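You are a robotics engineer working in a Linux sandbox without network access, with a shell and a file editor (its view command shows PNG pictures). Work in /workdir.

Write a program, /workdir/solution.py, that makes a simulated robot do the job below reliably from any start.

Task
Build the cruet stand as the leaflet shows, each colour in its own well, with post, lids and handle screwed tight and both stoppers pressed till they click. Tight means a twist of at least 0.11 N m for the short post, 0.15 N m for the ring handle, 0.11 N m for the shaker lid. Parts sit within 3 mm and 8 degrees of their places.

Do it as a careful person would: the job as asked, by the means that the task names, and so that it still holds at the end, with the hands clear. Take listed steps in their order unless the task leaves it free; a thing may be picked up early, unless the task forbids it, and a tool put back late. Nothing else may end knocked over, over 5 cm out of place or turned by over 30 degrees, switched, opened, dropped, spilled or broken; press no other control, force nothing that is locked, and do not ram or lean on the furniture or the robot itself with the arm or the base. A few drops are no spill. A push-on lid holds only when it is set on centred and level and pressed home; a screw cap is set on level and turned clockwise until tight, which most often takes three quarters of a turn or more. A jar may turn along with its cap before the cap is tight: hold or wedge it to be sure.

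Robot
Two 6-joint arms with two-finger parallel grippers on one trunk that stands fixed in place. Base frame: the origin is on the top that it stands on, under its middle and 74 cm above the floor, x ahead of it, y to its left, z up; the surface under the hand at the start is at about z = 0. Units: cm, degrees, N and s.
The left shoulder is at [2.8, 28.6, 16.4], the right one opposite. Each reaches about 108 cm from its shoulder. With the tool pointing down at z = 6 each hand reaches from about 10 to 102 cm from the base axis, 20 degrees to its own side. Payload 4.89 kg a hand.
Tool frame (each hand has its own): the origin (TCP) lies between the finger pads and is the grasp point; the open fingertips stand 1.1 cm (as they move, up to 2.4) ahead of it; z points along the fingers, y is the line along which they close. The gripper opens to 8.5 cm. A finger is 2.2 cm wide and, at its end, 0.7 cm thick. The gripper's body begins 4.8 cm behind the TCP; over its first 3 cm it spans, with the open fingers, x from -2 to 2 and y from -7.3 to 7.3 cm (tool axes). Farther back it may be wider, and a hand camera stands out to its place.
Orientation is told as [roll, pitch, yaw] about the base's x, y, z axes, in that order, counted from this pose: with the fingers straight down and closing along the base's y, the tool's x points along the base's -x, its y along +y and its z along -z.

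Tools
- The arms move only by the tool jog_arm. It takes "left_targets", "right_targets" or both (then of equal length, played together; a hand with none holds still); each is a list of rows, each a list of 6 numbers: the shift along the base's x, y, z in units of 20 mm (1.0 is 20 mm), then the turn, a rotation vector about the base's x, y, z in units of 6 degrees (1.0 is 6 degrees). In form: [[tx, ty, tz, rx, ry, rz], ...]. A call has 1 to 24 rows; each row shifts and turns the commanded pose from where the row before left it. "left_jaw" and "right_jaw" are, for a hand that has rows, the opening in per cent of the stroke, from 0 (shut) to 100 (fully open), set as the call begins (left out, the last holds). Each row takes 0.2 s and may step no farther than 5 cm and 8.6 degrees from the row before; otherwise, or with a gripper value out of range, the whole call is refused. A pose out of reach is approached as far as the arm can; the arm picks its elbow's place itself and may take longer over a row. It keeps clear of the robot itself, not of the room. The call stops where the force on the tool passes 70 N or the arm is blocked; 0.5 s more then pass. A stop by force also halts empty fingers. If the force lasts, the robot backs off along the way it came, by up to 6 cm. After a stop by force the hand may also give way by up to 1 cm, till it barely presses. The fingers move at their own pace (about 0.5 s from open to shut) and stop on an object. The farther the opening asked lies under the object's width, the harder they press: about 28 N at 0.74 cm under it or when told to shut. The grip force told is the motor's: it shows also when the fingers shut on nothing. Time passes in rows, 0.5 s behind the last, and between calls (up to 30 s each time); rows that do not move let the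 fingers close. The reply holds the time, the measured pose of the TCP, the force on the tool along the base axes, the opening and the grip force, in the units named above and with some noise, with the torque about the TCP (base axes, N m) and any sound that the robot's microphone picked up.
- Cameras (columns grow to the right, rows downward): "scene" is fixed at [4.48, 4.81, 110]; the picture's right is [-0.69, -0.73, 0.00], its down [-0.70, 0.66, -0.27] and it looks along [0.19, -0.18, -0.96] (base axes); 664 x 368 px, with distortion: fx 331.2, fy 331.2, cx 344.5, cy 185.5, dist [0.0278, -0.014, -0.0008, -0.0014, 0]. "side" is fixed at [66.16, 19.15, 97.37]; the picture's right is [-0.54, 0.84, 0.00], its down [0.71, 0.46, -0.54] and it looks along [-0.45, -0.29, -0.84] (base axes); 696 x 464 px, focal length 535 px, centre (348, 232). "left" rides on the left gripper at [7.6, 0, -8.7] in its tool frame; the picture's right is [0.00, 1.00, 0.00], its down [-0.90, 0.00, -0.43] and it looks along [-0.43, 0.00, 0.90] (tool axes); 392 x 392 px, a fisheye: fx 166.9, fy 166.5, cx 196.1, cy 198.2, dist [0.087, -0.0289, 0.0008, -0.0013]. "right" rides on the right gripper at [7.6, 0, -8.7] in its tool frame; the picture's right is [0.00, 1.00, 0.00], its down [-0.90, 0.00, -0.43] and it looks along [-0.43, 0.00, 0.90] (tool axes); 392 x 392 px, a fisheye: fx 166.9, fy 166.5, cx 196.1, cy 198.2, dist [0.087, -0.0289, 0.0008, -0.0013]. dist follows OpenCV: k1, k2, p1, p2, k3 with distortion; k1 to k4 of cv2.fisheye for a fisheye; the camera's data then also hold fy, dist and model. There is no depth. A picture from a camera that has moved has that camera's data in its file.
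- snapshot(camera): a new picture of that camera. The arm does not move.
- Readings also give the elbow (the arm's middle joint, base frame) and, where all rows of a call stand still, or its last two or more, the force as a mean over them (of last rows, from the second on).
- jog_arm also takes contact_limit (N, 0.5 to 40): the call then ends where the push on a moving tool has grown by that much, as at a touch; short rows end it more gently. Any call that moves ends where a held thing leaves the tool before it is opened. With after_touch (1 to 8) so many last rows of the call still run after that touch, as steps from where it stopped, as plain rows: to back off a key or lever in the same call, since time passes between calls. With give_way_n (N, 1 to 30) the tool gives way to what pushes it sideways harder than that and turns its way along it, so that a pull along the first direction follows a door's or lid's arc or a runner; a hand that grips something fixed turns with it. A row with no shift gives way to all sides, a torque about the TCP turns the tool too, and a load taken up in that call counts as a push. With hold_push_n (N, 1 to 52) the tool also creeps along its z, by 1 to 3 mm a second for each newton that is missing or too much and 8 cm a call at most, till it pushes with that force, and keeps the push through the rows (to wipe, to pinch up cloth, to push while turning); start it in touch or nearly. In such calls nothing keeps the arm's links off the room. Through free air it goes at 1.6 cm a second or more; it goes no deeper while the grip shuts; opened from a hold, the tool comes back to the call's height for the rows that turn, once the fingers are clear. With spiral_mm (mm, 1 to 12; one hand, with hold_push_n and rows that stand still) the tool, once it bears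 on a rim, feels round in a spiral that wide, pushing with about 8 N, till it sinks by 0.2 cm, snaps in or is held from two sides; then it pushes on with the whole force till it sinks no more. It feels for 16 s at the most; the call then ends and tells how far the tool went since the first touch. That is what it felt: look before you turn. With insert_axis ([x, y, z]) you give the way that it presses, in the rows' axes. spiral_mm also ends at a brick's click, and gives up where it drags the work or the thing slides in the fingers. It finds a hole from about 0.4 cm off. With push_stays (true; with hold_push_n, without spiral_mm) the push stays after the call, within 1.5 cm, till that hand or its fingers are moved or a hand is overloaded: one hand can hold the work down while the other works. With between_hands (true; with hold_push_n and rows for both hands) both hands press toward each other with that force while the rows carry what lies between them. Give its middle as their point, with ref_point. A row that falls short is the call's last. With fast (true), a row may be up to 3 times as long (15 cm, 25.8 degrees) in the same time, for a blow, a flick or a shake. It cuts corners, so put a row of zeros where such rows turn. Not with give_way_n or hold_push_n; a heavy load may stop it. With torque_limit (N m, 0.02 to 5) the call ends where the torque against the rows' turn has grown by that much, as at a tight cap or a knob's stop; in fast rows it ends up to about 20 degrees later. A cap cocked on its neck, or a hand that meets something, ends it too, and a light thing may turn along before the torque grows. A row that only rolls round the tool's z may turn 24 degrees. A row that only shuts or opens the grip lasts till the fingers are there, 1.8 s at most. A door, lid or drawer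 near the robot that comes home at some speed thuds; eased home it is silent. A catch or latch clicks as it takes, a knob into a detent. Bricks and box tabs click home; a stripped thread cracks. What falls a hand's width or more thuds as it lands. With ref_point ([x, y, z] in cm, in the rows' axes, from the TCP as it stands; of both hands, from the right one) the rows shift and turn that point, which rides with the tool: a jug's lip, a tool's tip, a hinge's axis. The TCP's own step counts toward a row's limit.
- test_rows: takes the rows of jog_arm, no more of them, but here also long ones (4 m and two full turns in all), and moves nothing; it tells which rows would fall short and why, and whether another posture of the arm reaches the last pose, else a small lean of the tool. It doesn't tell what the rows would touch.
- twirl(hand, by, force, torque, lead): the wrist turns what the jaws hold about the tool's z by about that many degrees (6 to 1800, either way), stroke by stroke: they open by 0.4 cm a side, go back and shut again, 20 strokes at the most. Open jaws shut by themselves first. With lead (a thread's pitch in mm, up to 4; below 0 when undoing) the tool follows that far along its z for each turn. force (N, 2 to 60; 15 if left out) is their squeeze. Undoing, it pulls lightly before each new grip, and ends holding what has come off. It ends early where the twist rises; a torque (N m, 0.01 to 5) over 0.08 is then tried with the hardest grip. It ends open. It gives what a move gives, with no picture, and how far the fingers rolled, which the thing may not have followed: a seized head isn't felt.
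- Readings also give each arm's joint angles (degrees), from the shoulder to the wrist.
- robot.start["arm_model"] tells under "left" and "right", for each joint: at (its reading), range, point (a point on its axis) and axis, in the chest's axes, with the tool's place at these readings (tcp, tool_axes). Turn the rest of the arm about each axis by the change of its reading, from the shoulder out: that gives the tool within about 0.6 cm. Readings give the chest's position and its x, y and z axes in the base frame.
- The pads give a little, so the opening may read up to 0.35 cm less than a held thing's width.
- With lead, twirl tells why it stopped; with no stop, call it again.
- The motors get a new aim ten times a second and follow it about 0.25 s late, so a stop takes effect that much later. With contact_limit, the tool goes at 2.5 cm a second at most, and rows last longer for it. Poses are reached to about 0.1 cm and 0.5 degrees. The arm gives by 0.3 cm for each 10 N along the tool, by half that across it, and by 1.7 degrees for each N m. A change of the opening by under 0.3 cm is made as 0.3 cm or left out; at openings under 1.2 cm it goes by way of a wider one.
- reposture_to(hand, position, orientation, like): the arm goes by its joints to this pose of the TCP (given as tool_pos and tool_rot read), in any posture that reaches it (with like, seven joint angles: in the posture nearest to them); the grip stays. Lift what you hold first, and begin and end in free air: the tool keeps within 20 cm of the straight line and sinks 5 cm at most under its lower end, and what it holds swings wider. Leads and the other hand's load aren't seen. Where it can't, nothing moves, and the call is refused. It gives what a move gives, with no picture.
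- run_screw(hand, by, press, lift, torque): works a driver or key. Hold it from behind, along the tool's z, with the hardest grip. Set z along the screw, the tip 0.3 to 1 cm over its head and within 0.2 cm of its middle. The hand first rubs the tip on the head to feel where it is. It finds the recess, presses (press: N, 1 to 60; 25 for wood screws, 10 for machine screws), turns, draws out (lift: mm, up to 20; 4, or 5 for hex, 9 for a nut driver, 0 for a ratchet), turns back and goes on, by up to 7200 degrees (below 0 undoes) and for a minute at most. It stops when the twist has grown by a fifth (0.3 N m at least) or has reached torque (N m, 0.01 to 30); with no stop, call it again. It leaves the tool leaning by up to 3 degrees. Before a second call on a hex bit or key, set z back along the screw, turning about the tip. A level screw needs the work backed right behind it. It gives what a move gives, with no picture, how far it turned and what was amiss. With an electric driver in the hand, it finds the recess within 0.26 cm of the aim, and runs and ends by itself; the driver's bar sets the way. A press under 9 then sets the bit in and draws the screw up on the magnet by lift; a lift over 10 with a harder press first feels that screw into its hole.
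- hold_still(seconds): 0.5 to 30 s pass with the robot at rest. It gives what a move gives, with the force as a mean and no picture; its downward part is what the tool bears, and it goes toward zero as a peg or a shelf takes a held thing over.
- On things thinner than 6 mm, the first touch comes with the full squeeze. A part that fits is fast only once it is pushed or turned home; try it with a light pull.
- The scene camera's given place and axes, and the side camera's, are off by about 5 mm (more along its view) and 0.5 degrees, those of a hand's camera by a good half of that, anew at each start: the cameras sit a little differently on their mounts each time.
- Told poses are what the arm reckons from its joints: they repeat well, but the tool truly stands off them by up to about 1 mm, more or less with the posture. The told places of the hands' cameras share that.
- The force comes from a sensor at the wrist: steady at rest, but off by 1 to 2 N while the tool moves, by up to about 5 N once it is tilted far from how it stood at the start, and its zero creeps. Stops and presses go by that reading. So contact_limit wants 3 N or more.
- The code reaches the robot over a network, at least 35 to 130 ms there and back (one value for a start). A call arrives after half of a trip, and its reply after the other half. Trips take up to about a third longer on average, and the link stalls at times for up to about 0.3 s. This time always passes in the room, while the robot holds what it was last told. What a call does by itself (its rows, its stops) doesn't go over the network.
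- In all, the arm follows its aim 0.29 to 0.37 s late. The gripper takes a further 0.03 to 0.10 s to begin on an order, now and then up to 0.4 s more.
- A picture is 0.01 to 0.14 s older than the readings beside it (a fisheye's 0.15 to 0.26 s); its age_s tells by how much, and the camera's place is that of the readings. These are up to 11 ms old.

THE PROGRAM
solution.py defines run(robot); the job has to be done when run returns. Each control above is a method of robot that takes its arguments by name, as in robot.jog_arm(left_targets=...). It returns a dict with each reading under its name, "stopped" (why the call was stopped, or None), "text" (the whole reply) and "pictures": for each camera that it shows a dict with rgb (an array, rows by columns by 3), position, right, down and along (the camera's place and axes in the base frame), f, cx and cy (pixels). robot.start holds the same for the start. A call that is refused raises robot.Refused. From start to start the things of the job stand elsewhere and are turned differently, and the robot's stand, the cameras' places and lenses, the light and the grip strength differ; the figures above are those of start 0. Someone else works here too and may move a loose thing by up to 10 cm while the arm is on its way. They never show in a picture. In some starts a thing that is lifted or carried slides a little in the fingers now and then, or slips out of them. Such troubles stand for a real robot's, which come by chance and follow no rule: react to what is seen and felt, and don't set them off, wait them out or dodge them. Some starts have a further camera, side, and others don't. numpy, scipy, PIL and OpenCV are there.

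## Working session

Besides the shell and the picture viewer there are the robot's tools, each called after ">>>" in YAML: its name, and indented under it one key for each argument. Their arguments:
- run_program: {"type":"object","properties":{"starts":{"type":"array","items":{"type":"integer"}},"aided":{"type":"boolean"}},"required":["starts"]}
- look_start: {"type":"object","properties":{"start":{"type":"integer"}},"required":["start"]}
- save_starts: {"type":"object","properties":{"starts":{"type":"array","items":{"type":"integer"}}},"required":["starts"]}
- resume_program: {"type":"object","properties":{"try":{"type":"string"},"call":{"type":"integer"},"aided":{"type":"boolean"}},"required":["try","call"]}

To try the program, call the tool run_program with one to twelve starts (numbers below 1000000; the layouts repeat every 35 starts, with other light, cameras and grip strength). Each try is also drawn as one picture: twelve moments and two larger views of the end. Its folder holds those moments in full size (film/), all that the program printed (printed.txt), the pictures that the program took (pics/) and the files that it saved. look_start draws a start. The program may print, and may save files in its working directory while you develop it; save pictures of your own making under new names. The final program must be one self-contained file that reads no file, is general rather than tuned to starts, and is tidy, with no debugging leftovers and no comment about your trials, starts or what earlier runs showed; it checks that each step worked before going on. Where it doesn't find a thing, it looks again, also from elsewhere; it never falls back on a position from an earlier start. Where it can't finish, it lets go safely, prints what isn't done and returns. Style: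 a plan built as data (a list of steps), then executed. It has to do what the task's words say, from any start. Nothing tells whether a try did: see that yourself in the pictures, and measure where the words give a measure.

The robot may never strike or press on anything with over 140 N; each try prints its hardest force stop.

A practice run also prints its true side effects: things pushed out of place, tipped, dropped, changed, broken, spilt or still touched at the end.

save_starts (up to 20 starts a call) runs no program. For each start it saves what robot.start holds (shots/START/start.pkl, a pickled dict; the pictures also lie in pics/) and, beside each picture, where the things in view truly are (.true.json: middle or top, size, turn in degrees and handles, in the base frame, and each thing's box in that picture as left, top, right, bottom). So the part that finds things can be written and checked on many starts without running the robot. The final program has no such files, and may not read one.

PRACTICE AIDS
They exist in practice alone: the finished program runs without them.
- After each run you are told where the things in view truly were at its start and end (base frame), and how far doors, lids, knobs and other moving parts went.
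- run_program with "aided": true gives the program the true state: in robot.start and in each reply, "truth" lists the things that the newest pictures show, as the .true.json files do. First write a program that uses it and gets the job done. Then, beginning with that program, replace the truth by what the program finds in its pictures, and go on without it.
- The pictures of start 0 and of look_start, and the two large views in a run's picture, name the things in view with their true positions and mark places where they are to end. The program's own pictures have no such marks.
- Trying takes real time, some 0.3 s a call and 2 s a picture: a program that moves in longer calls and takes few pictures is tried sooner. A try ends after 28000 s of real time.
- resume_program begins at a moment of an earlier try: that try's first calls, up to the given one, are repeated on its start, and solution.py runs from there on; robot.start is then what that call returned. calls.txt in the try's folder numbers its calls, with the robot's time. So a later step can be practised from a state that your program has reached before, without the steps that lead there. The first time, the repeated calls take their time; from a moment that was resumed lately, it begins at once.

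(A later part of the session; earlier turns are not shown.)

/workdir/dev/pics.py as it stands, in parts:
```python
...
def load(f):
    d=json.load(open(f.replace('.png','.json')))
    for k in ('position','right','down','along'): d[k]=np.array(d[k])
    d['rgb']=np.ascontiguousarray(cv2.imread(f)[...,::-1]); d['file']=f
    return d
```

```bash
cd /workdir && cat src/00_head.py src/10_geometry.py src/20_robot.py src/30_parts.py
```

```text
"""Builds the cruet stand: finds the parts with the hand cameras, then works through PLAN."""

import itertools
from dataclasses import dataclass

import cv2
import numpy as np
from scipy import ndimage, optimize
from scipy.spatial.transform import Rotation
# ----------------------------------------------------------------------------- geometry

UP = np.array([0.0, 0.0, 1.0])
DOWN = np.diag([-1.0, 1.0, -1.0])


def heading(deg):
    """Level unit vector(s) at an angle from the base's x."""
    a = np.radians(deg)
    return np.stack([np.cos(a), np.sin(a), np.zeros_like(a)], -1)


def bearing(v):
    return float(np.degrees(np.arctan2(v[1], v[0])))


def wrap(deg, period=360.0):
    return (deg + period / 2) % period - period / 2


def turn(axis, deg):
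    return Rotation.from_rotvec(np.asarray(axis, float) * deg, degrees=True).as_matrix()


def tool_axes(yaw, tilt=0.0):
    """Tool axes with the wrist leaning by `tilt` toward `yaw`; the camera is on the far side."""
    return turn(UP, yaw) @ turn([0, 1, 0], tilt) @ DOWN


def at_height(p, z):
    return np.array([p[0], p[1], z], float)


def unit(v):
    return v / np.linalg.norm(v, axis=-1, keepdims=True)


class Pose:
    """A place and three axes (the columns of R)."""

    def __init__(self, p, R=None):
        self.p = np.array(p, float)
        self.R = np.eye(3) if R is None else np.array(R, float)

    def __matmul__(self, other):
        return Pose(self.p + self.R @ other.p, self.R @ other.R)

    def __call__(self, points):
        return np.asarray(points, float) @ self.R.T + self.p

    def inverse(self):
        return Pose(-self.R.T @ self.p, self.R.T)

    def shifted(self, d):
        return Pose(self.p + d, self.R)

    def turned(self, axis, deg, about=None):
        T, c = turn(axis, deg), self.p if about is None else about
        return Pose(c + T @ (self.p - c), T @ self.R)

    def step_to(self, other):
        """Shift (cm) and rotation vector (degrees) that lead to the other pose."""
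        return other.p - self.p, Rotation.from_matrix(other.R @ self.R.T).as_rotvec(degrees=True)

    def line_to(self, other, cm, deg):
        d, w = self.step_to(other)
        n = max(1, int(np.ceil(max(np.linalg.norm(d) / cm, np.linalg.norm(w) / deg))))
        return [Pose(self.p + d * k / n, turn(w, k / n) @ self.R) for k in range(1, n + 1)]

    @property
    def yaw(self):
        return bearing(self.R[:, 0])


class Solid:
    """A box (three half sizes) or a cylinder along z (radius, half length), for clearances."""

    def __init__(self, pose, half):
        self.pose, self.half = pose, np.array(half, float)

    def moved(self, pose):
        return Solid(pose @ self.pose, self.half)

    def distance(self, points):
        q = np.abs((points - self.pose.p) @ self.pose.R)
        if len(self.half) == 2:
            q = np.stack([np.hypot(q[..., 0], q[..., 1]), q[..., 2]], -1)
        q = q - self.half
        return np.linalg.norm(np.maximum(q, 0), axis=-1) + np.minimum(q.max(-1), 0)


def rod(a, b, radius):
    a, b = np.array(a, float), np.array(b, float)
    z = unit(b - a)
    x = unit(np.cross([0.6, 0.8, 0.01], z))
    return Solid(Pose((a + b) / 2, np.stack([x, np.cross(z, x), z], 1)), [radius, np.linalg.norm(b - a) / 2])


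def box(x, y, z):
    spans = np.array([x, y, z], float)
    return Solid(Pose(spans.mean(1)), np.ptp(spans, axis=1) / 2)


def beads(a, b, radius, n):
    """n balls (x, y, z, radius) from a to b; a and b may be arrays of points."""
    t = np.linspace(0, 1, n)[:, None]
    p = np.asarray(a, float)[..., None, :] * (1 - t) + np.asarray(b, float)[..., None, :] * t
    return np.concatenate([p, np.full(p.shape[:-1] + (1,), radius)], -1)


def carried(balls, p, R):
    """Balls given in a frame, as they stand for each of many poses of that frame."""
    centres = np.einsum('nij,kj->nki', R, balls[:, :3]) + p[:, None]
    return np.concatenate([centres, np.broadcast_to(balls[:, 3:], centres.shape[:2] + (1,))], -1)


def clearance(balls, solids):
    """The least gap between the balls (poses x balls x 4) and the solids, for each pose."""
    gap = np.full(len(balls), 10.0)
    centres, radii = balls[..., :3], balls[..., 3]
    low, high = centres.min((0, 1)), centres.max((0, 1))
    for solid in solids:
        if np.linalg.norm(solid.pose.p - np.clip(solid.pose.p, low, high)) < np.linalg.norm(solid.half) + radii.max() + 5:
            gap = np.minimum(gap, (solid.distance(centres) - radii).min(1))
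    return gap
# ----------------------------------------------------------------------------- the robot's shape

STROKE = 8.53
CAMERA = np.array([7.6, 0.0, -8.7])
TRUNK = [rod([0, 0, 0], [0, 0, 10], 5.4), box([-11, 7.5], [-3.2, 3.2], [8, 13]), rod([0, 0, 11], [-20, 0, 100], 2.8)]


def fingertip(opening):
    """How far the fingertips stand ahead of the TCP."""
    return float(np.interp(opening, [0, 1.72, 3.44, 5.12, 6.84, STROKE], [2.39, 2.43, 2.34, 2.05, 1.67, 1.07]))


def finger_balls(opening):
    tip, pad, balls = fingertip(opening), opening / 2, []
    for s in (-1, 1):
        for x in (-0.78, 0, 0.78):
            balls.append(beads([x, s * (pad + 0.37), tip - 0.35], [x, s * (pad + 0.45), tip - 1.6], 0.38, 3))
        for x in (-0.6, 0.6):
            balls.append(beads([x, s * (pad + 0.6), tip - 2.3], [x, s * (pad + 0.8), tip - 3.4], 0.6, 2))
        balls.append(beads([0, s * (pad + 0.7), tip - 1.1], [0, s * (pad + 1.0), tip - 3.2], 0.6, 3))
    return np.concatenate(balls)


def palm_balls(opening):
    """The fingers' links, the gripper's body and the camera."""
    tip, pad, balls = fingertip(opening), opening / 2, []
    knuckle = np.interp(opening, [0, STROKE / 2, STROKE], [-6.3, -7.3, -8.7])
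    for s in (-1, 1):
        joint = [0, s * (pad + 2.5), tip - 5.1]
        balls.append(beads([0, s * (pad + 1.5), tip - 4.5], joint, 1.1, 2))
        balls.append(beads(joint, [0, s * 5.9, knuckle], 1.15, 4)[1:])
        for x in (-1.2, 1.2):
            balls.append(beads([x, s * (pad + 0.8), tip - 4.3], [x, s * 1.3, -7.0], 0.85, 4))
    balls.append(beads([0, 0, -8.8], [0, 0, -14.0], 4.2, 3))
    balls.append(beads([4.0, 0, -13.0], [6.5, 0, -11.5], 1.6, 2))
    balls.append(beads([8.0, -0.8, -9.9], [8.0, 0.8, -9.9], 2.4, 2))
    return np.concatenate(balls)


class Kinematics:
    """One arm with the elbow up. The left arm is worked out as the mirror image of a right one."""

    def __init__(self, model, chest):
        point, axis = np.array(model['point']), np.array(model['axis'])
        self.mirror = np.array([1.0, -np.sign(point[0, 1]), 1.0])
        self.base = point[0] + chest

        def across(i, j):
            return np.linalg.norm(np.cross(point[j] - point[i], axis[1]))

        self.upper, self.fore = across(1, 3), across(3, 4)
        self.side = abs((point[5] - point[0]) @ axis[1])
        self.link = abs((point[6] - point[5]) @ axis[5])
        self.length = abs((np.array(model['tcp']) - point[5]) @ axis[6])
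        self.low, self.high = np.delete(np.array(model['range']), 2, axis=0).T

    @staticmethod
    def _plane(psi):
        zero = np.zeros_like(psi)
        return np.stack([np.cos(psi), np.sin(psi), zero], -1), np.stack([-np.sin(psi), np.cos(psi), zero], -1)

    def joints(self, p, R):
        """Joint angles (degrees) for many poses; NaN where a pose is out of reach."""
        x, z = R[:, :, 0] * self.mirror, R[:, :, 2] * self.mirror
        wrist = (p - self.base) * self.mirror - self.length * z
        with np.errstate(invalid='ignore'):
            psi = np.arctan2(wrist[:, 1], wrist[:, 0]) - np.arcsin(self.side / np.hypot(wrist[:, 0], wrist[:, 1]))
            out, lateral = self._plane(psi)
            slope = np.arctan2((z * out).sum(1), z[:, 2]) % (2 * np.pi) - np.pi / 2
            r = (wrist * out).sum(1) - self.link * np.sin(slope)
            h = wrist[:, 2] - self.link * np.cos(slope)
            elbow = np.arccos((r * r + h * h - self.upper ** 2 - self.fore ** 2) / (2 * self.upper * self.fore))
        lift = np.arctan2(r, h) - np.arctan2(self.fore * np.sin(elbow), self.upper + self.fore * np.cos(elbow))
        back = -(np.sin(slope)[:, None] * out + np.cos(slope)[:, None] * UP)
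        roll = np.arctan2((np.cross(back, x) * z).sum(1), (back * x).sum(1))
        swing = np.arccos(np.clip((z * lateral).sum(1), -1, 1))
        return np.degrees(np.stack([psi, lift, elbow, lift + elbow + np.pi / 2 - slope, swing, roll], 1))

    def chain(self, q):
        """Tool places, tool axes and the links' balls for many sets of joint angles."""
        psi, lift, elbow, bend, swing, roll = np.radians(q).T
        out, lateral = self._plane(psi)

        def along(angle):
            return np.sin(angle)[:, None] * out + np.cos(angle)[:, None] * UP

        slope = lift + elbow + np.pi / 2 - bend
        d = along(slope)
        z = np.cos(swing)[:, None] * lateral + np.sin(swing)[:, None] * along(slope + np.pi / 2)
        x = -np.cos(roll)[:, None] * d - np.sin(roll)[:, None] * np.cross(z, d)
        e = self.upper * along(lift)
        w1 = e + self.fore * along(lift + elbow)
        w2 = w1 + self.side * lateral
        w3 = w2 + self.link * d
        balls = np.concatenate([
            beads(5 * lateral, 15.5 * lateral, 6.1, 4),
            beads(13.8 * lateral + 0.15 * e, 13.8 * lateral + 0.85 * e, 5.4, 7),
            beads(e + 15 * lateral, e, 6.4, 4),
            beads(e + 0.15 * (w1 - e), w1, 4.6, 8),
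            beads(w1 - 2 * lateral, w2, 4.4, 5),
            beads(w2 - 2.5 * d, w3, 4.4, 4),
            beads(w3 - 2.5 * z, w3 + 8 * z, 4.4, 4)], 1)
        balls[..., :3] = balls[..., :3] * self.mirror + self.base
        x, z = x * self.mirror, z * self.mirror
        return w3 * self.mirror + self.base + self.length * z, np.stack([x, np.cross(z, x), z], 2), balls

    def slack(self, q):
        """Degrees left to the nearest end of a joint's range, or to the wrist's dead point."""
        room = np.minimum(q - self.low, self.high - q).min(1)
        return np.nan_to_num(np.minimum(room, np.minimum(q[:, 4], 180 - q[:, 4]) - 15), nan=-99.0)
# ----------------------------------------------------------------------------- the parts

def drum(radius, low, high):
    return Solid(Pose([0, 0, (low + high) / 2]), [radius, (high - low) / 2])


def slab(length, width, low, high):
    return box([-length / 2, length / 2], [-width / 2, width / 2], [low, high])


@dataclass
class Kind:
    """A part's shape in its own frame: z up as it is fitted, the origin under its middle."""
    solids: list
    width: float = 0.0      # between the pads, gripped from above
    tips: float = 0.0       # where the fingertips are then
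    top: float = 0.0        # the upper end of what the pads may take in a slanted grip

    @property
    def axis_height(self):
        """Of the part lying on its side."""
        return max(self.width / 2, 0.5)

    def top_grip(self, yaw):
        return Pose(UP * (self.tips + fingertip(self.width)), tool_axes(yaw))

    def slanted_grip(self, yaw, slant, depth, flip):
        """The tool leans toward `yaw` by `slant`; a corner of the pads passes the axis by `depth`."""
        R = tool_axes(yaw + 180, -slant) if flip else tool_axes(yaw, slant)
        sin, cos = np.sin(np.radians(slant)), np.cos(np.radians(slant))
        z = max(self.top - depth * cos / sin, 0.3 + 2.2 * sin)
        tip = UP * (z - 1.1 * sin) - heading(yaw) * (depth - 1.1 * cos)
        return Pose(tip - R[:, 2] * fingertip(self.width), R)


RING_HEIGHT, RING_RADIUS = 12.0, 2.15
FOOT = Kind([slab(17.6, 12.4, 0, 2.0), drum(0.3, 2.0, 3.2)])
BLOCK = Kind([slab(16.0, 5.6, 0, 2.4)])
LEAFLET = Kind([Solid(Pose([7.7, 0, 12.9], turn([0, 1, 0], 30)), [0.6, 21.5, 15.6]),
                box([4, 21], [-21.5, 21.5], [0, 6]), box([12, 21], [-21.5, 21.5], [0, 20])])
PLATE = Kind([slab(17.6, 12.4, 0, 0.3), drum(1.0, 0.3, 1.8)], 2.0, 0.55, 1.8)
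POST = Kind([drum(0.9, 0, 2.6), drum(0.3, 2.6, 5.4)], 1.75, 0.6, 2.55)
CUP = Kind([drum(1.4, 0, 6.2)], 2.8, 4.4, 5.2)
SHAKER = Kind([drum(1.7, 0, 6.0), drum(1.3, 6.0, 7.0)], 3.4, 4.5, 5.4)
CRUET = Kind([drum(2.5, 0, 7.6), drum(1.9, 7.6, 9.0), drum(1.25, 9.0, 11.8)], 5.0, 5.6, 6.8)
LID = Kind([drum(1.64, 0, 1.7)], 3.28, 0.3, 1.3)
STOPPER = Kind([drum(0.68, 0, 1.3), drum(1.25, 1.3, 3.3)], 2.5, 1.55, 3.2)
HANDLE = Kind([drum(0.68, 0, 2.0), drum(0.3, 2.0, RING_HEIGHT - RING_RADIUS),
               rod([0, -0.3, RING_HEIGHT], [0, 0.3, RING_HEIGHT], RING_RADIUS)], 0.55, 10.1, 7.0)

KINDS = {'foot': FOOT, 'block': BLOCK, 'leaflet': LEAFLET, 'plate': PLATE, 'post': POST, 'cup': CUP,
         'pepper': SHAKER, 'salt': SHAKER, 'vinegar': CRUET, 'oil': CRUET, 'handle': HANDLE,
         'lid 1': LID, 'lid 2': LID, 'stopper 1': STOPPER, 'stopper 2': STOPPER}
WELLS = {'cup': (0.0, 4.0), 'pepper': (3.15, -3.5), 'salt': (-3.15, -3.5), 'vinegar': (5.2, 2.2), 'oil': (-5.2, 2.2)}
FOOT_TOP, WELL_FLOOR, PLATE_SEAT, PLATE_TOP, STUD_TOP = 2.0, 1.2, 4.6, 4.9, 7.4


def on_side(place, yaw):
    """The pose of a part that lies with its top toward `yaw`, its own y pointing up."""
    z = heading(yaw)
    return Pose(place, np.stack([np.cross(UP, z), UP, z], 1))


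class Thing:
    def __init__(self, name):
        self.name, self.kind = name, KINDS[name]
        self.pose = None        # in the base frame; None while it is unknown or in a hand
        self.fitted = False

    @property
    def upright(self):
        return self.pose.R[2, 2] > 0.7

    def solids(self):
        return [] if self.pose is None else [s.moved(self.pose) for s in self.kind.solids]

    def balls(self):
        """Balls that cover the part, in its own frame."""
        balls = []
        for s in self.kind.solids:
            if len(s.half) == 2:
                r, h = s.half
                reach = max(h - r / 2, 0)
                balls.append(beads(s.pose(-UP * reach), s.pose(UP * reach), r * 1.1, 1 + int(2 * reach / max(r, 1))))
            else:
                for y in (-1, 0, 1):
                    balls.append(beads(s.pose(s.half * [-1, y, 0]), s.pose(s.half * [1, y, 0]), 1.0, 7))
        return np.concatenate(balls)
```

```bash
cd /workdir && cat src/50_arm.py src/60_cell.py
```

```text
# ----------------------------------------------------------------------------- moving an arm

CRUISE = 13.5           # hands and loads travel above the tallest loose part
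STILL = (np.zeros(3), np.zeros(3))
PARKED = [np.array([psi, -25, 85, 60, 90, 0.0]) for psi in (-35, -70, 0)]


class Trouble(Exception):
    """Something did not work; the step may be tried again."""


def ball_gap(a, b):
    d = np.linalg.norm(a[..., :, None, :3] - b[..., None, :, :3], axis=-1)
    return (d - a[..., :, None, 3] - b[..., None, :, 3]).min((-1, -2))


class Arm:
    def __init__(self, cell, side):
        start = cell.robot.start
        self.cell, self.side, self.other = cell, side, None
        self.kin = Kinematics(start['arm_model'][side], np.array(start['chest position']))
        self.load = None        # the thing in the fingers
        self.hold = None        # its pose in the tool frame
        self.read(start)

    def read(self, reply):
        def value(key):
            return np.array(reply[f'{self.side}_{key}'])

        self.pose = Pose(value('tool_pos'), Rotation.from_euler('xyz', value('tool_rot'), degrees=True).as_matrix() @ DOWN)
        self.q = np.delete(value('joint angles'), 2)
        self.width, self.force, self.torque = float(value('width')), value('wrist_force'), value('wrist_torque')

    @property
    def load_pose(self):
        return self.pose @ self.hold

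    def tool_for(self, load_pose):
        return load_pose @ self.hold.inverse()

    # -- plain moves

    def rows(self, steps):
        return {f'{self.side}_targets': [[*map(float, d / 2), *map(float, w / 6)] for d, w in steps]}

    def jog(self, steps, opening=None, **options):
        """Plays (shift, turn) steps. True if a limit among the options ended them."""
        if opening is not None:
            options[f'{self.side}_jaw'] = float(np.clip(100 * opening / STROKE, 0, 100))
        for first in range(0, len(steps), 24):
            reply = self.cell.call('jog_arm', **self.rows(steps[first:first + 24]), **options)
            why = reply['stopped'] or ''
            if 'asked' in why:
                return True
            if why or 'out of reach' in reply['text']:
                raise Trouble(f'the {self.side} arm stopped: {why or "out of reach"}')
        return False

    def steps(self, poses):
        return [a.step_to(b) for a, b in zip([self.pose] + poses, poses)]

    def go(self, goal, pace=3.0, rest=0, **options):
        return self.jog(self.steps(self.pose.line_to(goal, pace, 7.0)) + [STILL] * rest, **options)

    def shift(self, d, pace=3.0, rest=0, **options):
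        return self.go(self.pose.shifted(d), pace, rest, **options)

    def touch(self, depth, force=4.0, pace=0.2):
        return self.shift(-UP * depth, pace, contact_limit=force)

    def roll(self, deg, pace=22.0, sink=0.0, **options):
        """Turns about the tool's z (clockwise from above), sinking along it meanwhile."""
        n, z = int(np.ceil(abs(deg) / pace)), self.pose.R[:, 2]
        return self.jog([(z * sink / n, z * deg / n)] * n, **options)

    def grip(self, opening):
        self.jog([STILL] * 2, opening)

    def rest(self):
        self.jog([STILL] * 2)

    def settle(self, goal, tolerance=0.04):
        """Goes to a pose and takes out what the joints' friction leaves over."""
        self.go(goal, rest=2)
        for _ in range(4):
            d, w = self.pose.step_to(goal)
            lever = self.load_pose.p - self.pose.p if self.load else self.pose.R[:, 2] * 2
            if np.linalg.norm((d + np.cross(np.radians(w), lever))[:2]) < tolerance and abs(d[2]) < 0.15:
                break
            self.jog([(d, w), STILL, STILL])

    # -- looking ahead

    def outline(self, q):
        p, R, links = self.kin.chain(np.atleast_2d(q))
        return np.concatenate([links, carried(palm_balls(STROKE / 2), p, R)], 1)

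    def room(self, q, opening, beside=None, spare=(), cruising=False):
        """For each set of joint angles, the least free gap in cm; below 0 the posture is not safe.

        `beside` is the other arm's posture. The fingers may touch the things in `spare`.
        """
        room = (self.kin.slack(q) - 3) / 4
        ok = room > -0.5
        if not ok.any():
            return room
        p, R, links = self.kin.chain(q[ok])
        fingers, palm = carried(finger_balls(opening), p, R), carried(palm_balls(opening), p, R)
        beside = self.other.q if beside is None else beside
        solids, other = self.cell.solids(), self.other.outline(beside if beside.ndim == 1 else beside[ok])
        if cruising and self.load:
            balls = self.load.balls()
            balls[:, :3] = self.hold(balls[:, :3])
            palm = np.concatenate([palm, carried(balls, p, R)], 1)
        outer = np.concatenate([links[:, 28:], palm], 1)
        gaps = [room[ok], clearance(fingers, self.cell.solids(spare)) - 0.1, clearance(palm, solids) - 0.4,
                clearance(links, solids) - 0.8, (outer[..., 2] - outer[..., 3]).min(1) - 0.4,
                clearance(outer, self.cell.pedestals) - 2.0, clearance(links[:, 15:28], self.cell.pedestals) - 2.0,
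                ball_gap(np.concatenate([links[:, 11:], palm], 1), other) - 2.5,
                ball_gap(outer, links[:, :11]) - 1.8, ball_gap(palm, links[:, 15:23]) - 1.0]
        if cruising:
            hand = np.concatenate([fingers, palm], 1)
            gaps += [(hand[..., 2] - hand[..., 3]).min(1) - CRUISE + 1.0, clearance(hand, solids) - 1.2]
        room[ok] = np.min(gaps, 0)
        return room

    def joints(self, poses):
        return self.kin.joints(np.array([x.p for x in poses]), np.array([x.R for x in poses]))

    def rate(self, ways, opening, **options):
        """The least room along each of several equally long lists of poses, and their joint angles."""
        q = self.joints([pose for way in ways for pose in way])
        room = self.room(q, opening, **options).reshape(len(ways), -1).min(1)
        q = q.reshape(len(ways), -1, 6)
        room[np.abs(np.diff(q, axis=1)).max((1, 2), initial=0) > 100] = -99
        return room, q

    def lifted(self, pose, floor, opening):
        """The pose, raised if need be till hand and load are above `floor`."""
        balls = [(pose, finger_balls(opening)), (pose, palm_balls(opening))]
        if self.load:
            balls.append((pose @ self.hold, self.load.balls()))
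        lowest = min((frame(b[:, :3])[:, 2] - b[:, 3]).min() for frame, b in balls)
        return pose.shifted(UP * max(0.0, floor - lowest))

    def route(self, goal, opening, then=()):
        """Legs of joint angles to the goal: up, across and down. None if no safe way is found."""
        here = self.room(self.q[None], self.width, spare=self.cell.things.values())[0]
        for extra in (0, 4, 10, 18, 28):
            a, b = (self.lifted(x, CRUISE + extra, opening) for x in (self.pose, goal))
            up, down = self.joints([self.pose] + self.pose.line_to(a, 2, 5)), self.joints([b] + b.line_to(goal, 2, 5))
            ends = np.concatenate([up, down])
            if self.room(ends, min(opening, self.width), spare=self.cell.things.values()).min() < min(here, 0) - 0.3:
                continue
            middle = (up[-1] + down[0]) / 2
            for via in (middle, np.r_[middle[0], PARKED[0][1:5], middle[5]], np.r_[middle[0], 5, 70, 75, 90, middle[5]]):
                n = 2 + int(np.abs([up[-1] - via, down[0] - via]).max() / 2)
                across = np.concatenate([np.linspace(up[-1], via, n), np.linspace(via, down[0], n)[1:]])
                if self.room(across, opening, cruising=True).min() >= min(here, 0) - 0.1:
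                    legs = [up, across, down]
                    if self.accepted(legs, then):
                        return legs
        return None

    def poses(self, q):
        return [Pose(p, R) for p, R in zip(*self.kin.chain(q)[:2])]

    def accepted(self, legs, then):
        """Asks the controller whether it would follow the legs and then the given poses."""
        up, across, down = legs
        picks = np.unique(np.linspace(0, len(across) - 1, 20 - len(then)).round().astype(int))
        poses = self.poses(np.concatenate([across[picks], down[-1:]])) + list(then)
        try:
            return 'short' not in self.cell.robot.test_rows(**self.rows(self.steps(poses)))['text']
        except self.cell.robot.Refused:
            return False

    def follow(self, legs, opening=None, rest=1):
        """Drives along legs of joint angles, easing in and out of each."""
        poses = []
        for q in legs:
            fine = self.poses(q)
            cost = [max(np.linalg.norm(d) / 4.4, np.linalg.norm(w) / 7.6)
                    for d, w in (a.step_to(b) for a, b in zip(fine, fine[1:]))]
            along = np.concatenate([[0], np.cumsum(cost)])
            if along[-1] > 0.01:
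                n = int(np.ceil(along[-1] + 1.2))
                pace = np.minimum(1.0, 0.4 + 0.6 * np.minimum(np.arange(n), np.arange(n)[::-1]))
                marks = np.cumsum(pace) / pace.sum() * along[-1]
                poses += self.poses(np.stack([np.interp(marks, along, joint) for joint in q.T], 1))
        self.jog(self.steps(poses) + [STILL] * rest, opening)

    def travel(self, goal, opening=None, then=()):
        """Goes to the goal by a safe way; False, with nothing moved, if there is none."""
        legs = self.route(goal, self.width if opening is None else opening, then)
        if legs is None:
            return False
        self.follow(legs, opening)
        return True

    def park(self, posture):
        if np.abs(self.q - posture)[:5].max() > 3 and not self.travel(self.poses(posture[None])[0]):
            raise Trouble(f'the {self.side} arm finds no way out')
# ----------------------------------------------------------------------------- the robot in its room

class Cell:
    """The two arms and what is known about the things round them."""

    def __init__(self, robot):
        self.robot = robot
        self.things = {name: Thing(name) for name in KINDS}
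        self.arms = [Arm(self, 'left'), Arm(self, 'right')]
        self.arms[0].other, self.arms[1].other = self.arms[::-1]
        self.pedestals = [rod(at_height(a.kin.base, 0), a.kin.base + UP * 6, 7.0) for a in self.arms]
        self.wall = max(66.0, max(a.pose.p[0] for a in self.arms) + 9)
        self.heard = ''

    def call(self, name, **arguments):
        reply = getattr(self.robot, name)(**arguments)
        for arm in self.arms:
            arm.read(reply)
        self.heard += reply['text']
        return reply

    def solids(self, without=()):
        solids = TRUNK + [box([self.wall, self.wall + 10], [-150, 150], [0, 150])]
        if self.things['leaflet'].pose is None:
            solids.append(box([44, self.wall], [-45, 45], [0, 27]))
        return solids + [s for thing in self.things.values() if thing not in without for s in thing.solids()]

    def free_spots(self, part, radius, count=6):
        """Bare places on the table near the stand, with room for the fingers all round."""
        x, y = np.meshgrid(np.arange(18.0, 56, 2), np.arange(-36.0, 37, 2))
        spots = np.stack([x.ravel(), y.ravel(), 0 * x.ravel()], 1)
        gap = clearance(beads(spots, spots + UP * 16, radius, 5), self.solids([part]) + self.pedestals)
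        near_base = np.min([np.linalg.norm((spots - a.kin.base)[:, :2], axis=1) for a in self.arms], 0)
        cost = 12 * np.maximum(0, 6.5 - gap) + 4 * np.maximum(0, 28 - near_base)
        cost += 0.3 * np.linalg.norm(spots - self.things['foot'].pose.p, axis=1) + 0.2 * np.abs(spots[:, 1])
        chosen = []
        for i in np.argsort(cost):
            if gap[i] > 2.5 and all(np.linalg.norm(spots[i] - c) > 7 for c in chosen):
                chosen.append(spots[i])
        return chosen[:count]

    def parkings(self, arm):
        """Postures out of the way that this arm can swing to, the one it is in first."""
        def swings_to(posture):
            q = np.linspace(np.r_[arm.q[0], posture[1:]], posture, 25)
            return clearance(arm.kin.chain(q)[2][:, :6], self.solids()).min() > 0.8

        postures = [p for p in PARKED if swings_to(p)] or [np.r_[arm.q[0], PARKED[0][1:]]]
        return sorted(postures, key=lambda p: np.abs(arm.q - p)[:5].max() > 3)

    def choices(self, ways, opening, spare=(), arms=None, bonus=0.0):
        """Yields (arm, the other arm's posture, index) for the safe ones among lists of tool poses, best first."""
        found = []
        for rank in range(len(PARKED)):
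            for arm in arms or self.arms:
                for beside in self.parkings(arm.other)[rank:rank + 1]:
                    room, q = arm.rate(ways, opening, beside=beside, spare=spare)
                    score = np.minimum(room, 1.0) + bonus - 0.3 * rank - 0.002 * np.abs(q[:, :, 5]).max(1)
                    score -= 0.004 * np.abs(q[:, 0, 2] - 110) + 0.15 * (np.abs(arm.other.q - beside)[:5].max() > 3)
                    found += [(score[i], arm, beside, i) for i in np.nonzero(room > 0)[0]]
            found.sort(key=lambda c: -c[0])
            while found and (found[0][0] > 0.1 or rank == len(PARKED) - 1):
                yield found.pop(0)[1:]
```

```bash
cd /workdir && cat src/80_skills.py dev/aid.py dev/x_collect.py dev/build.sh
```

```text
# ----------------------------------------------------------------------------- handling the parts

HEIGHTS = (0, 2, 5, 9, 14)
YAWS = np.arange(0.0, 360, 15)


def stack(pose, heights=HEIGHTS):
    return [pose.shifted(UP * h) for h in heights]


class Builder:
    def __init__(self, robot):
        self.cell = Cell(robot)
        self.things = self.cell.things
        self.eyes = Eyes(self.cell)

    # -- picking up and putting down

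    def reach(self, arm, beside, part, grip, opening):
        """Brings the open fingers round the part, looking on the way. False if the arm can't get there."""
        arm.other.park(beside)
        if not arm.travel(arm.lifted(part.pose @ grip, CRUISE, opening), opening, then=[part.pose @ grip]):
            return False
        balls = part.balls()
        top = (part.pose(balls[:, :3])[:, 2] + balls[:, 3]).max()
        for floor in (top + 0.8, None):
            self.eyes.check(arm, part)
            goal = part.pose @ grip
            if arm.rate([stack(goal)], opening, spare=[part])[0][0] < -0.15:
                raise Trouble(f'no room round the {part.name}')
            if floor:
                arm.go(arm.lifted(goal, floor, opening), rest=1)
        arm.go(arm.lifted(goal, top + 0.5, opening))
        if arm.go(goal, 0.5, contact_limit=5):
            raise Trouble(f'the fingers met something at the {part.name}')
        return True

    def close_on(self, arm, part, hold):
        arm.grip(0)
        if abs(arm.width - part.kind.width) > 0.4:
            arm.grip(arm.width + 1.2)
            raise Trouble(f'the fingers did not find the {part.name}')
        arm.load, arm.hold, part.pose = part, hold, None

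    def let_go(self, arm, wider=1.0):
        part, part.pose = arm.load, arm.load_pose
        arm.load = arm.hold = None
        arm.grip(part.kind.width + wider)

    def rise(self, arm):
        arm.go(arm.lifted(arm.pose, CRUISE, arm.width))

    def take_from_above(self, part, suits):
        """Grips an upright part twice, crosswise, which centres it. `suits(arm, hold)` vets the grip."""
        kind, opening = part.kind, part.kind.width + 1.3
        swings = [(yaw, quarter) for yaw in YAWS for quarter in (-90, 90)]
        ways = [stack(part.pose @ kind.top_grip(yaw + quarter))[::-1]
                + [part.pose @ kind.top_grip(yaw + quarter * k / 4) for k in (3, 2, 1)]
                + stack(part.pose @ kind.top_grip(yaw), HEIGHTS[::2]) for yaw, quarter in swings]
        for arm, beside, i in itertools.islice(self.cell.choices(ways, opening, [part]), 40):
            yaw, quarter = swings[i]
            if suits(arm, kind.top_grip(yaw).inverse()) and self.reach(arm, beside, part, kind.top_grip(yaw + quarter), opening):
                arm.grip(0)
                arm.grip(opening - 0.3)
                arm.roll(quarter)
                self.close_on(arm, part, Pose([0, 0, arm.pose.p[2]], arm.pose.R.T @ part.pose.R))
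                return arm
        return None

    def slanted_grips(self, part):
        kind = part.kind
        if part.upright:
            depth, angles = 1.3, [(yaw, slant) for yaw in YAWS for slant in (25, 45, 60)]
        else:
            depth, angles = min(kind.axis_height - 0.15, 1.3), [(90, slant) for slant in (30, 45, 60, 70, 90, 115, 135)]
        grips = [(slant, kind.slanted_grip(yaw, slant, depth, flip)) for yaw, slant in angles for flip in (False, True)]
        return grips + [(0, kind.top_grip(yaw)) for yaw in YAWS if part.upright]

    def resting_poses(self, part, upright):
        balls = part.balls()
        if upright:
            radius = (np.hypot(balls[:, 0], balls[:, 1]) + balls[:, 3]).max()
            return [Pose(spot, turn(UP, yaw)) for spot in self.cell.free_spots(part, radius) for yaw in YAWS[::2]]
        half = (balls[:, 2] + balls[:, 3]).max() / 2
        return [on_side(at_height(spot - heading(yaw) * half, part.kind.axis_height), yaw)
                for spot in self.cell.free_spots(part, half) for yaw in (90, 135, 180, 225, 270)]

    def move_aside(self, part):
        """Takes the part by any grip that fits and puts it on a free spot, upright if it can."""
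        opening = part.kind.width + 1.3
        every = self.slanted_grips(part)
        stands = part.kind is not HANDLE
        for upright in [True] * stands + [False] * (not part.upright):
            grips = [(slant, grip) for slant, grip in every if slant <= 70 or not upright]
            places = self.resting_poses(part, upright)
            best = 0 if part.upright else 50 if upright else 90
            bonus = np.array([-0.008 * abs(slant - best) for slant, _ in grips])
            ways = [stack(part.pose @ grip) for _, grip in grips]
            for arm, beside, i in itertools.islice(self.cell.choices(ways, opening, [part], bonus=bonus), 12):
                grip = grips[i][1]
                room, _ = arm.rate([stack(p @ grip, HEIGHTS[::2]) for p in places], opening, beside=beside, spare=[part])
                if room.max() > 0.1 and self.reach(arm, beside, part, grip, opening):
                    self.close_on(arm, part, grip.inverse())
                    return self.put_down(arm, places)
        raise Trouble(f'no grip fits the {part.name}')

    def carry(self, arm, places, above):
        """Carries the load to `above` cm over the best of the places; returns that place."""
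        part, opening = arm.load, arm.load.kind.width + 1.0
        self.rise(arm)
        ways = [stack(arm.tool_for(place), HEIGHTS[::2]) for place in places]
        bonus = np.array([-0.004 * np.linalg.norm(way[0].p - ways[0][0].p) for way in ways])
        for _, beside, i in itertools.islice(self.cell.choices(ways, opening, arms=[arm], bonus=bonus), 8):
            arm.other.park(beside)
            if arm.travel(arm.lifted(ways[i][0].shifted(UP * above), CRUISE, arm.width), then=ways[i][:1]):
                return places[i]
        raise Trouble(f'no way to carry the {part.name}')

    def put_down(self, arm, places):
        part = arm.load
        place = self.carry(arm, places, 2)
        self.eyes.check_spot(arm, place)
        arm.go(arm.tool_for(place).shifted(UP * 1.0), rest=1)
        if not arm.touch(1.8, force=3.5):
            raise Trouble(f'the {part.name} did not meet the table')
        self.let_go(arm, 1.3)
        part.pose = place
        arm.shift(-arm.pose.R[:, 2] * 2.5, pace=1.2)
        self.rise(arm)
        self.eyes.check(arm, part)

    def fetch(self, part, places):
        """Ends with the part hanging centred in a hand that can bring it to one of the places."""
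        def suits(arm, hold):
            ways = [stack(place @ hold.inverse(), HEIGHTS[::2]) for place in places]
            return next(self.cell.choices(ways, part.kind.width + 1.0, [part], [arm]), None) is not None

        for _ in range(4):
            arm = self.take_from_above(part, suits) if part.upright else None
            if arm:
                return arm
            self.move_aside(part)
        raise Trouble(f'could not get hold of the {part.name}')

    def meetings(self, giver, grip):
        """Places in the air where the other hand can take the upright handle by its ring, best first."""
        taker = giver.other
        held = [Pose([x, y, 17.0], turn(UP, yaw)) for x in (28, 34, 40) for y in (-14, 0, 14) for yaw in YAWS]
        back = Pose([0, 0, -6])
        room, q = giver.rate([[h @ grip, h @ grip @ back] for h in held], 2.5, beside=PARKED[0], cruising=True)
        options = [(i, held[i] @ HANDLE.top_grip(yaw)) for i in np.nonzero(room > 0.3)[0] for yaw in (0, 180)]
        if not options:
            return []
        beside = np.repeat([q[i, 0] for i, _ in options], 2, axis=0)
        other, _ = taker.rate([stack(pose, (0, 7)) for _, pose in options], 2.5, beside=beside)
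        score = [min(room[i], r, 3.0) - 0.01 * np.linalg.norm(held[i].p[:2] - [34, 0]) for (i, _), r in zip(options, other)]
        return [(held[options[k][0]], options[k][1]) for k in np.argsort(score)[::-1][:6] if other[k] > 0]

    def hand_over(self, giver):
        """The other hand takes the handle from above by its ring."""
        part, taker = giver.load, giver.other
        self.rise(giver)
        for held, ring in self.meetings(giver, giver.hold.inverse()):
            if not giver.travel(giver.tool_for(held)):
                continue
            giver.settle(giver.tool_for(held))
            part.pose = giver.load_pose
            arrived = taker.travel(ring.shifted(UP * 7), 2.6, then=[ring])
            part.pose = None
            if arrived:
                taker.go(ring.shifted(UP * 5), rest=1)
                if taker.go(ring, 0.5, contact_limit=5):
                    raise Trouble('the fingers met the ring from above')
                taker.settle(ring)
                self.close_on(taker, part, taker.pose.inverse() @ giver.load_pose)
                giver.load = giver.hold = None
                giver.grip(2.6)
                giver.shift(-giver.pose.R[:, 2] * 6)
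                return taker
        raise Trouble('the hands find no place to meet')

    def fetch_handle(self, part):
        for _ in range(3):
            grips = self.slanted_grips(part)
            bonus = np.array([-0.01 * abs(slant - 90) for slant, _ in grips])
            ways = [stack(part.pose @ grip) for _, grip in grips]
            for arm, beside, i in itertools.islice(self.cell.choices(ways, 2.2, [part], bonus=bonus), 12):
                grip = grips[i][1]
                if self.meetings(arm, grip) and self.reach(arm, beside, part, grip, 2.2):
                    self.close_on(arm, part, grip.inverse())
                    return self.hand_over(arm)
            self.move_aside(part)
        raise Trouble('could not get hold of the handle')
TRUE_NAMES={'cruet stand foot':'foot','guard plate':'plate','oil cruet':'oil','vinegar cruet':'vinegar','salt shaker':'salt','pepper shaker':'pepper','toothpick cup':'cup','short post':'post','ring handle':'handle','shaker lid':'lid','cruet stopper':'stopper','leaflet':'leaflet','parts block':'block'}
def true_pose(t):
    n=TRUE_NAMES[t['name']]; c=np.array(t['centre']); h=t['size'][2]/2
    if n=='leaflet':
        return Pose(at_height(c-heading(t['yaw']+90)*9.65,0),turn(UP,t['yaw']+90))
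    if t['tilt']>45:
        y={'stopper':t['yaw']+180,'handle':t['yaw']-90}.get(n,t['yaw']); k=KINDS.get(n) or KINDS[n+' 1']
        return on_side(at_height(c-heading(y)*h,k.axis_height),y)
    return Pose(c-UP*h,turn(UP,t['yaw']))
def take_truth(cell,truth,first=False):
    for t in truth:
        n=TRUE_NAMES.get(t['name'])
        if n is None: continue
        P=true_pose(t)
        if n in('lid','stopper'):
            L=[cell.things[n+' 1'],cell.things[n+' 2']]
            def d(x):
                a=[a for a in cell.arms if a.load is x]
                p=a[0].load_pose if a else x.pose
                return 3.0 if p is None else np.linalg.norm(p(UP*t['size'][2]/2)-t['centre'])
            th=min(L,key=d)
        else: th=cell.things[n]
        th.true=t
        if any(a.load is th for a in cell.arms): continue
        if t['tilt']>45 and th.pose is not None and not th.upright:
            h=t['size'][2]/2; P=Pose(at_height(np.array(t['centre'])-th.pose.R[:,2]*h,th.pose.p[2]),th.pose.R)
        th.pose=P
class Eyes:
    def __init__(s,cell): s.cell=cell
    def look(s,cams=('side','scene')):
        for c in cams: take_truth(s.cell,s.cell.robot.snapshot(camera=c)['truth'])
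    def survey(s):
        s.look(('side','scene','left','right')); s.cell.wall=s.cell.things['leaflet'].pose.p[0]+22
    def check(s,arm,part): s.look([arm.side])
    def check_spot(s,arm,place): pass
def tl(part):
    t=part.true; return f"{part.name} {t['centre']} yaw {t['yaw']} tilt {t['tilt']} z {t['foot_top_z']}"
def st(arm,tag=''):
    print(tag,arm.side,arm.pose.p.round(2),'F',arm.force,'T',arm.torque,'w',arm.width,'q6',arm.q[5])
def extra(r): return [l[:150] for l in r['text'].split('\n') if not l.startswith(('left','right','chest','clock'))]
def run(robot):
    import pickle
    c=Cell(robot); E=Eyes(c); T=c.things; out={'start':{k:v for k,v in robot.start.items() if k!='pictures'},'scene':robot.start['pictures']['scene'],'shots':[]}
    def snap(arm,tag):
        arm.rest(); r=robot.snapshot(camera=arm.side)
        out['shots'].append(dict(tag=tag,side=arm.side,pic=r['pictures'][arm.side],truth=r['truth'],q={a.side:a.q for a in c.arms},w=arm.width))
    def view(arm,x,y):
        poses=[Pose(np.array([x,y,41.])-R@CAMERA,R) for R in (tool_axes(yaw,t) for t in (25,10) for yaw in YAWS)]
        room,q=arm.rate([[p] for p in poses],STROKE,cruising=True)
        cost=np.abs(q[:,0]-arm.q).sum(1)+np.repeat([0,80],len(YAWS))
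        for i in [i for i in np.argsort(cost) if room[i]>.3][:3]:
            if arm.travel(poses[i]): snap(arm,'survey'); return
        print('no view',arm.side,x,y)
    for a in c.arms: a.shift(UP*max(1,34-a.pose.p[2]))
    for a in c.arms:
        psi=a.q[0]; m=a.kin.mirror
        for r in (46,20):
            p=at_height(a.kin.base+(heading(psi)*r+heading(psi+90)*a.kin.side)*m,33)
            if a.travel(Pose(p,tool_axes(psi*m[1],25))): snap(a,'first')
            else: print('no first',a.side,r)
    E.survey()
    for a in c.arms:
        a.other.park(c.parkings(a.other)[0]); s=-a.kin.mirror[1]
        for x,y in ((26,52),(50,38),(44,10),(22,10),(6,20)): view(a,x,y*s)
        for name,qs in (('foot',(-135,-45,45,135)),('plate',(135,-45))):
            p=at_height(T[name].pose.p,16); psi=a.joints([Pose(p,tool_axes(0))])[0,0]
            for q6 in qs:
                if a.travel(Pose(p,tool_axes((psi-q6)*a.kin.mirror[1]))): snap(a,name)
                else: print('no',name,a.side,q6)
    pickle.dump(out,open('data.pkl','wb'))
#!/bin/bash
# build.sh [extra files]: concatenates src/ (and dev extras) into solution.py and tmp/sol.py
cd /workdir
python3 - "$@" <<'P'
import glob,sys
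parts=[open(f).read().strip('\n') for f in sorted(glob.glob('src/*.py'))+sys.argv[1:]]
t='\n\n\n'.join(parts)+'\n'
open('solution.py','w').write(t); open('tmp/sol.py','w').write(t)
P
```

```bash
cd /workdir && cat dev/truth.py dev/pics.py dev/cam.py dev/overlay.py dev/mont.py dev/last.sh; python3 -c "
import json
print(json.dumps(json.load(open('shots/0/pics/000_scene.true.json')))[:2500])
import pickle
s=pickle.load(open('shots/0/start.pkl','rb'))
print(s.keys()); print({k:(v if k!='rgb' else v.shape) for k,v in s['pictures']['left'].items()})
"; ls shots/0 shots/0/pics
```

```text
import json,glob
def truth(s):
    T={}
    for f in sorted(glob.glob(f'/workdir/shots/{s}/pics/*.true.json')):
        for t in json.load(open(f))['things']:
            T[(t['name'],tuple(t['centre']))]=t
    return [T[k] for k in sorted(T)]
import json,glob,cv2,numpy as np
def load(f):
    d=json.load(open(f.replace('.png','.json')))
    for k in ('position','right','down','along'): d[k]=np.array(d[k])
    d['rgb']=np.ascontiguousarray(cv2.imread(f)[...,::-1]); d['file']=f
    return d
import numpy as np, cv2
def project(pic,P):
    P=np.asarray(P,float); d=P-pic['position']
    x=d@pic['right']; y=d@pic['down']; z=d@pic['along']
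    k=pic.get('dist'); m=pic.get('model')
    if m=='fisheye':
        r=np.hypot(x,y)+1e-9; th=np.arctan2(r,z); t2=th*th
        s=th*(1+t2*(k[0]+t2*(k[1]+t2*(k[2]+t2*k[3]))))/r
        a,b=x*s,y*s
    else:
        a,b=x/z,y/z
        if k is not None:
            r2=a*a+b*b; g=1+r2*(k[0]+r2*(k[1]+r2*k[4]))
            a,b=a*g+2*k[2]*a*b+k[3]*(r2+2*a*a),b*g+k[2]*(r2+2*b*b)+2*k[3]*a*b
    return np.stack([pic['cx']+pic['f']*a,pic['cy']+pic.get('fy',pic['f'])*b],-1)
def rectify(pic,o,u,v,w,h,res):
    i,j=np.meshgrid((np.arange(int(w*res))+.5)/res-w/2,(np.arange(int(h*res))+.5)/res-h/2)
    P=np.asarray(o)+i[...,None]*np.asarray(u)+j[...,None]*np.asarray(v)
    q=project(pic,P).astype(np.float32)
    return cv2.remap(np.ascontiguousarray(pic['rgb'][...,::-1]),q[...,0],q[...,1],cv2.INTER_CUBIC)
def grid(im,res,step=1.0,col=(255,0,255)):
    im=im.copy(); h,w=im.shape[:2]; o=im.copy()
    for k in range(-40,41):
        x=int(round(w/2+k*step*res-.5)); y=int(round(h/2+k*step*res-.5))
        cv2.line(o,(x,0),(x,h),col if k else (255,0,0),1); cv2.line(o,(0,y),(w,y),col if k else (255,0,0),1)
    return cv2.addWeighted(im,.7,o,.3,0)
def ax(deg): a=np.radians(deg); return np.array([np.cos(a),np.sin(a),0])
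import sys,pickle; sys.path[:0]=['/workdir/tmp','/workdir/dev']
from sol import *
import cam; from mont import montage
def draw_balls(pic,B,s=2,im=None,col=(0,0,255)):
    if im is None: im=cv2.resize(np.ascontiguousarray(pic['rgb'][...,::-1]),None,fx=s,fy=s,interpolation=cv2.INTER_CUBIC)
    for b in B:
        v=b[:3]-pic['position']; d=np.linalg.norm(v)
        if v@pic['along']<1: continue
        u=unit(np.cross(v,[.3,.2,1])); w=unit(np.cross(v,u)); a=np.linspace(0,6.283,25)[:,None]
        q=(cam.project(pic,b[:3]+b[3]*(np.cos(a)*u+np.sin(a)*w))+.5)*s-.5
        cv2.polylines(im,[np.round(q).astype(np.int32)],True,col,1)
    return im
def draw_solid(pic,S,im,s=2,col=(255,0,255)):
    h=S.half
    if len(h)==3:
        C=np.array(list(itertools.product(*[(-1,1)]*3)))*h
        L=[np.linspace(C[i],C[j],10) for i in range(8) for j in range(i) if (C[i]!=C[j]).sum()==1]
    else:
        L=[heading(np.linspace(0,360,25))*h[0]+UP*z for z in np.linspace(-h[1],h[1],2+int(h[1]/5))]
    for l in L:
        P=S.pose(l)
        if ((P-pic['position'])@pic['along']).min()<1: continue
        cv2.polylines(im,[np.round((cam.project(pic,P)+.5)*s-.5).astype(np.int32)],False,col,1)
if __name__=='__main__':
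  ims=[]
  for s in (2,5,6,22):
    S=pickle.load(open(f'/workdir/shots/{s}/start.pkl','rb')); pic=S['pictures']['side']; im=None
    for h in ('left','right'):
        K=Kinematics(S['arm_model'][h],np.array(S['chest position']))
        q=np.delete(S[h+'_joint angles'],2)[None]
        p,R,B=K.chain(q); R0=Rotation.from_euler('xyz',S[h+'_tool_rot'],degrees=True).as_matrix()@DOWN
        print(h,p[0]-S[h+'_tool_pos'],np.abs(R[0]-R0).max(),(K.joints(p,R)-q).round(3),K.upper,K.fore,K.side,K.link,K.length)
        im=draw_balls(pic,np.concatenate([B[0],carried(palm_balls(8.5),p,R)[0]]),1,im)
    for T in TRUNK: draw_solid(pic,T,im,1)
    ims.append(im)
  cv2.imwrite('/workdir/tmp/m.png',montage(ims,2))
import sys,cv2,numpy as np
def montage(ims,cols,scale=1,labels=None):
    ims=[cv2.resize(i,None,fx=scale,fy=scale,interpolation=cv2.INTER_CUBIC if scale>1 else cv2.INTER_AREA) for i in ims]
    h=max(i.shape[0] for i in ims); w=max(i.shape[1] for i in ims)
    rows=(len(ims)+cols-1)//cols
    M=np.zeros((rows*h,cols*w,3),np.uint8)
    for k,i in enumerate(ims):
        r,c=divmod(k,cols)
        if i.ndim==2: i=cv2.cvtColor(i,cv2.COLOR_GRAY2BGR)
        M[r*h:r*h+i.shape[0],c*w:c*w+i.shape[1]]=i
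        if labels: cv2.putText(M,str(labels[k]),(c*w+3,r*h+14),0,0.5,(0,0,255),1)
    return M
if __name__=='__main__':
    out,cols,scale=sys.argv[1],int(sys.argv[2]),float(sys.argv[3])
    fs=sys.argv[4:]
    cv2.imwrite(out,montage([cv2.imread(f) for f in fs],cols,scale,[f[-28:] for f in fs]))
#!/bin/bash
# montage of the last run's pictures: last.sh cols scale [tail count]
d=$(ls -d /workdir/runs/* | tail -1); cd $d/pics
python3 /workdir/dev/mont.py /workdir/tmp/m.png $1 $2 $(ls *.png | grep -v '^000' | grep -E "${4:-png}" | tail -${3:-100})
{"time_s": 0.0, "things": [{"name": "cruet stand foot", "centre": [32.1, -7.8, 1.6], "size": [17.6, 12.4, 3.2], "yaw": -88.0, "tilt": 0, "foot_top_z": [0.0, 3.2], "box": [285, 159, 345, 219]}, {"name": "guard plate", "centre": [33.3, -38.1, 0.9], "size": [17.6, 12.4, 1.8], "yaw": 91.0, "tilt": 0, "foot_top_z": [0.0, 1.8], "handles": [[33.3, -38.1, 1.1]], "box": [348, 105, 404, 157]}, {"name": "oil cruet", "centre": [26.3, -52.3, 5.9], "size": [5.0, 5.0, 11.8], "yaw": -41.0, "tilt": 0, "foot_top_z": [0.0, 11.8], "box": [411, 99, 429, 125]}, {"name": "vinegar cruet", "centre": [18.0, 11.3, 5.9], "size": [5.0, 5.0, 11.8], "yaw": -11.0, "tilt": 0, "foot_top_z": [0.0, 11.8], "box": [290, 250, 309, 267]}, {"name": "salt shaker", "centre": [43.6, -21.8, 3.5], "size": [3.4, 3.4, 7.0], "yaw": 21.0, "tilt": 0, "foot_top_z": [0.0, 7.0], "box": [317, 129, 327, 145]}, {"name": "pepper shaker", "centre": [49.0, 5.9, 3.5], "size": [3.4, 3.4, 7.0], "yaw": -46.0, "tilt": 0, "foot_top_z": [0.0, 7.0], "box": [243, 172, 258, 186]}, {"name": "toothpick cup", "centre": [11.5, -24.4, 3.1], "size": [2.8, 2.8, 6.2], "yaw": -57.0, "tilt": 0, "foot_top_z": [0.0, 6.2], "box": [389, 191, 398, 203]}, {"name": "short post", "centre": [19.1, -9.9, 0.9], "size":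 [1.8, 1.8, 5.4], "yaw": -156.0, "tilt": 90, "foot_top_z": [0.0, 1.8], "box": [338, 207, 354, 216]}, {"name": "ring handle", "centre": [34.3, 7.9, 0.6], "size": [4.8, 1.5, 14.5], "yaw": 60.0, "tilt": 92, "foot_top_z": [-0.4, 1.5], "box": [267, 195, 282, 238]}, {"name": "shaker lid", "centre": [42.2, -6.1, 0.9], "size": [3.3, 3.3, 1.7], "yaw": 79.0, "tilt": 0, "foot_top_z": [0.0, 1.7], "box": [287, 167, 297, 177]}, {"name": "shaker lid", "centre": [42.7, 1.4, 0.9], "size": [3.3, 3.3, 1.7], "yaw": -152.0, "tilt": 0, "foot_top_z": [0.0, 1.7], "box": [269, 180, 280, 190]}, {"name": "cruet stopper", "centre": [47.8, -6.2, 1.3], "size": [2.5, 2.5, 3.3], "yaw": -176.0, "tilt": 90, "foot_top_z": [0.0, 2.5], "box": [277, 154, 286, 164]}, {"name": "cruet stopper", "centre": [18.7, 2.6, 1.3], "size": [2.5, 2.5, 3.3], "yaw": 33.0, "tilt": 90, "foot_top_z": [0.0, 2.5], "box": [313, 234, 324, 243]}, {"name": "leaflet", "centre": [64.4, -3.1, 13.3], "size": [42.0, 19.3, 26.5], "yaw": -87.0, "tilt": 0, "foot_top_z": [0.0, 26.5], "box": [152, 37, 305, 193]}, {"name": "parts block", "centre": [43.0, 18.5, 1.2], "size": [16.0, 5.6, 2.4], "yaw": -90.0, "tilt": 0, "foot_top_z": [0.0, 2.4], "box": [207, 195, 259, 242]}]}
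dict_keys(['stopped', 'text', 'clock', 'left_tool_pos', 'left_tool_rot', 'left_wrist_force', 'left_wrist_torque', 'left_width', 'left_grip_force', 'left_joint angles', 'left_elbow', 'right_tool_pos', 'right_tool_rot', 'right_wrist_force', 'right_wrist_torque', 'right_width', 'right_grip_force', 'right_joint angles', 'right_elbow', 'chest position', 'chest axes', 'pictures', 'arm_model'])
{'position': array([56.62, 14.36, 33.91]), 'right': array([ 6.0e-04,  1.0e+00, -1.2e-03]), 'down': array([ 0.9033, -0.    ,  0.4292]), 'along': array([ 0.4292, -0.0014, -0.9033]), 'f': 166.9, 'cx': 196.1, 'cy': 198.2, 'fy': 166.5, 'dist': array([ 0.087 , -0.0289,  0.0008, -0.0013]), 'model': 'fisheye', 'age_s': 0.238, 'rgb': (392, 392, 3)}
shots/0:
pics
start.pkl

shots/0/pics:
000_left.json
000_left.png
000_left.true.json
000_right.json
000_right.png
000_right.true.json
000_scene.json
000_scene.png
000_scene.true.json
000_side.json
000_side.png
000_side.true.json
```

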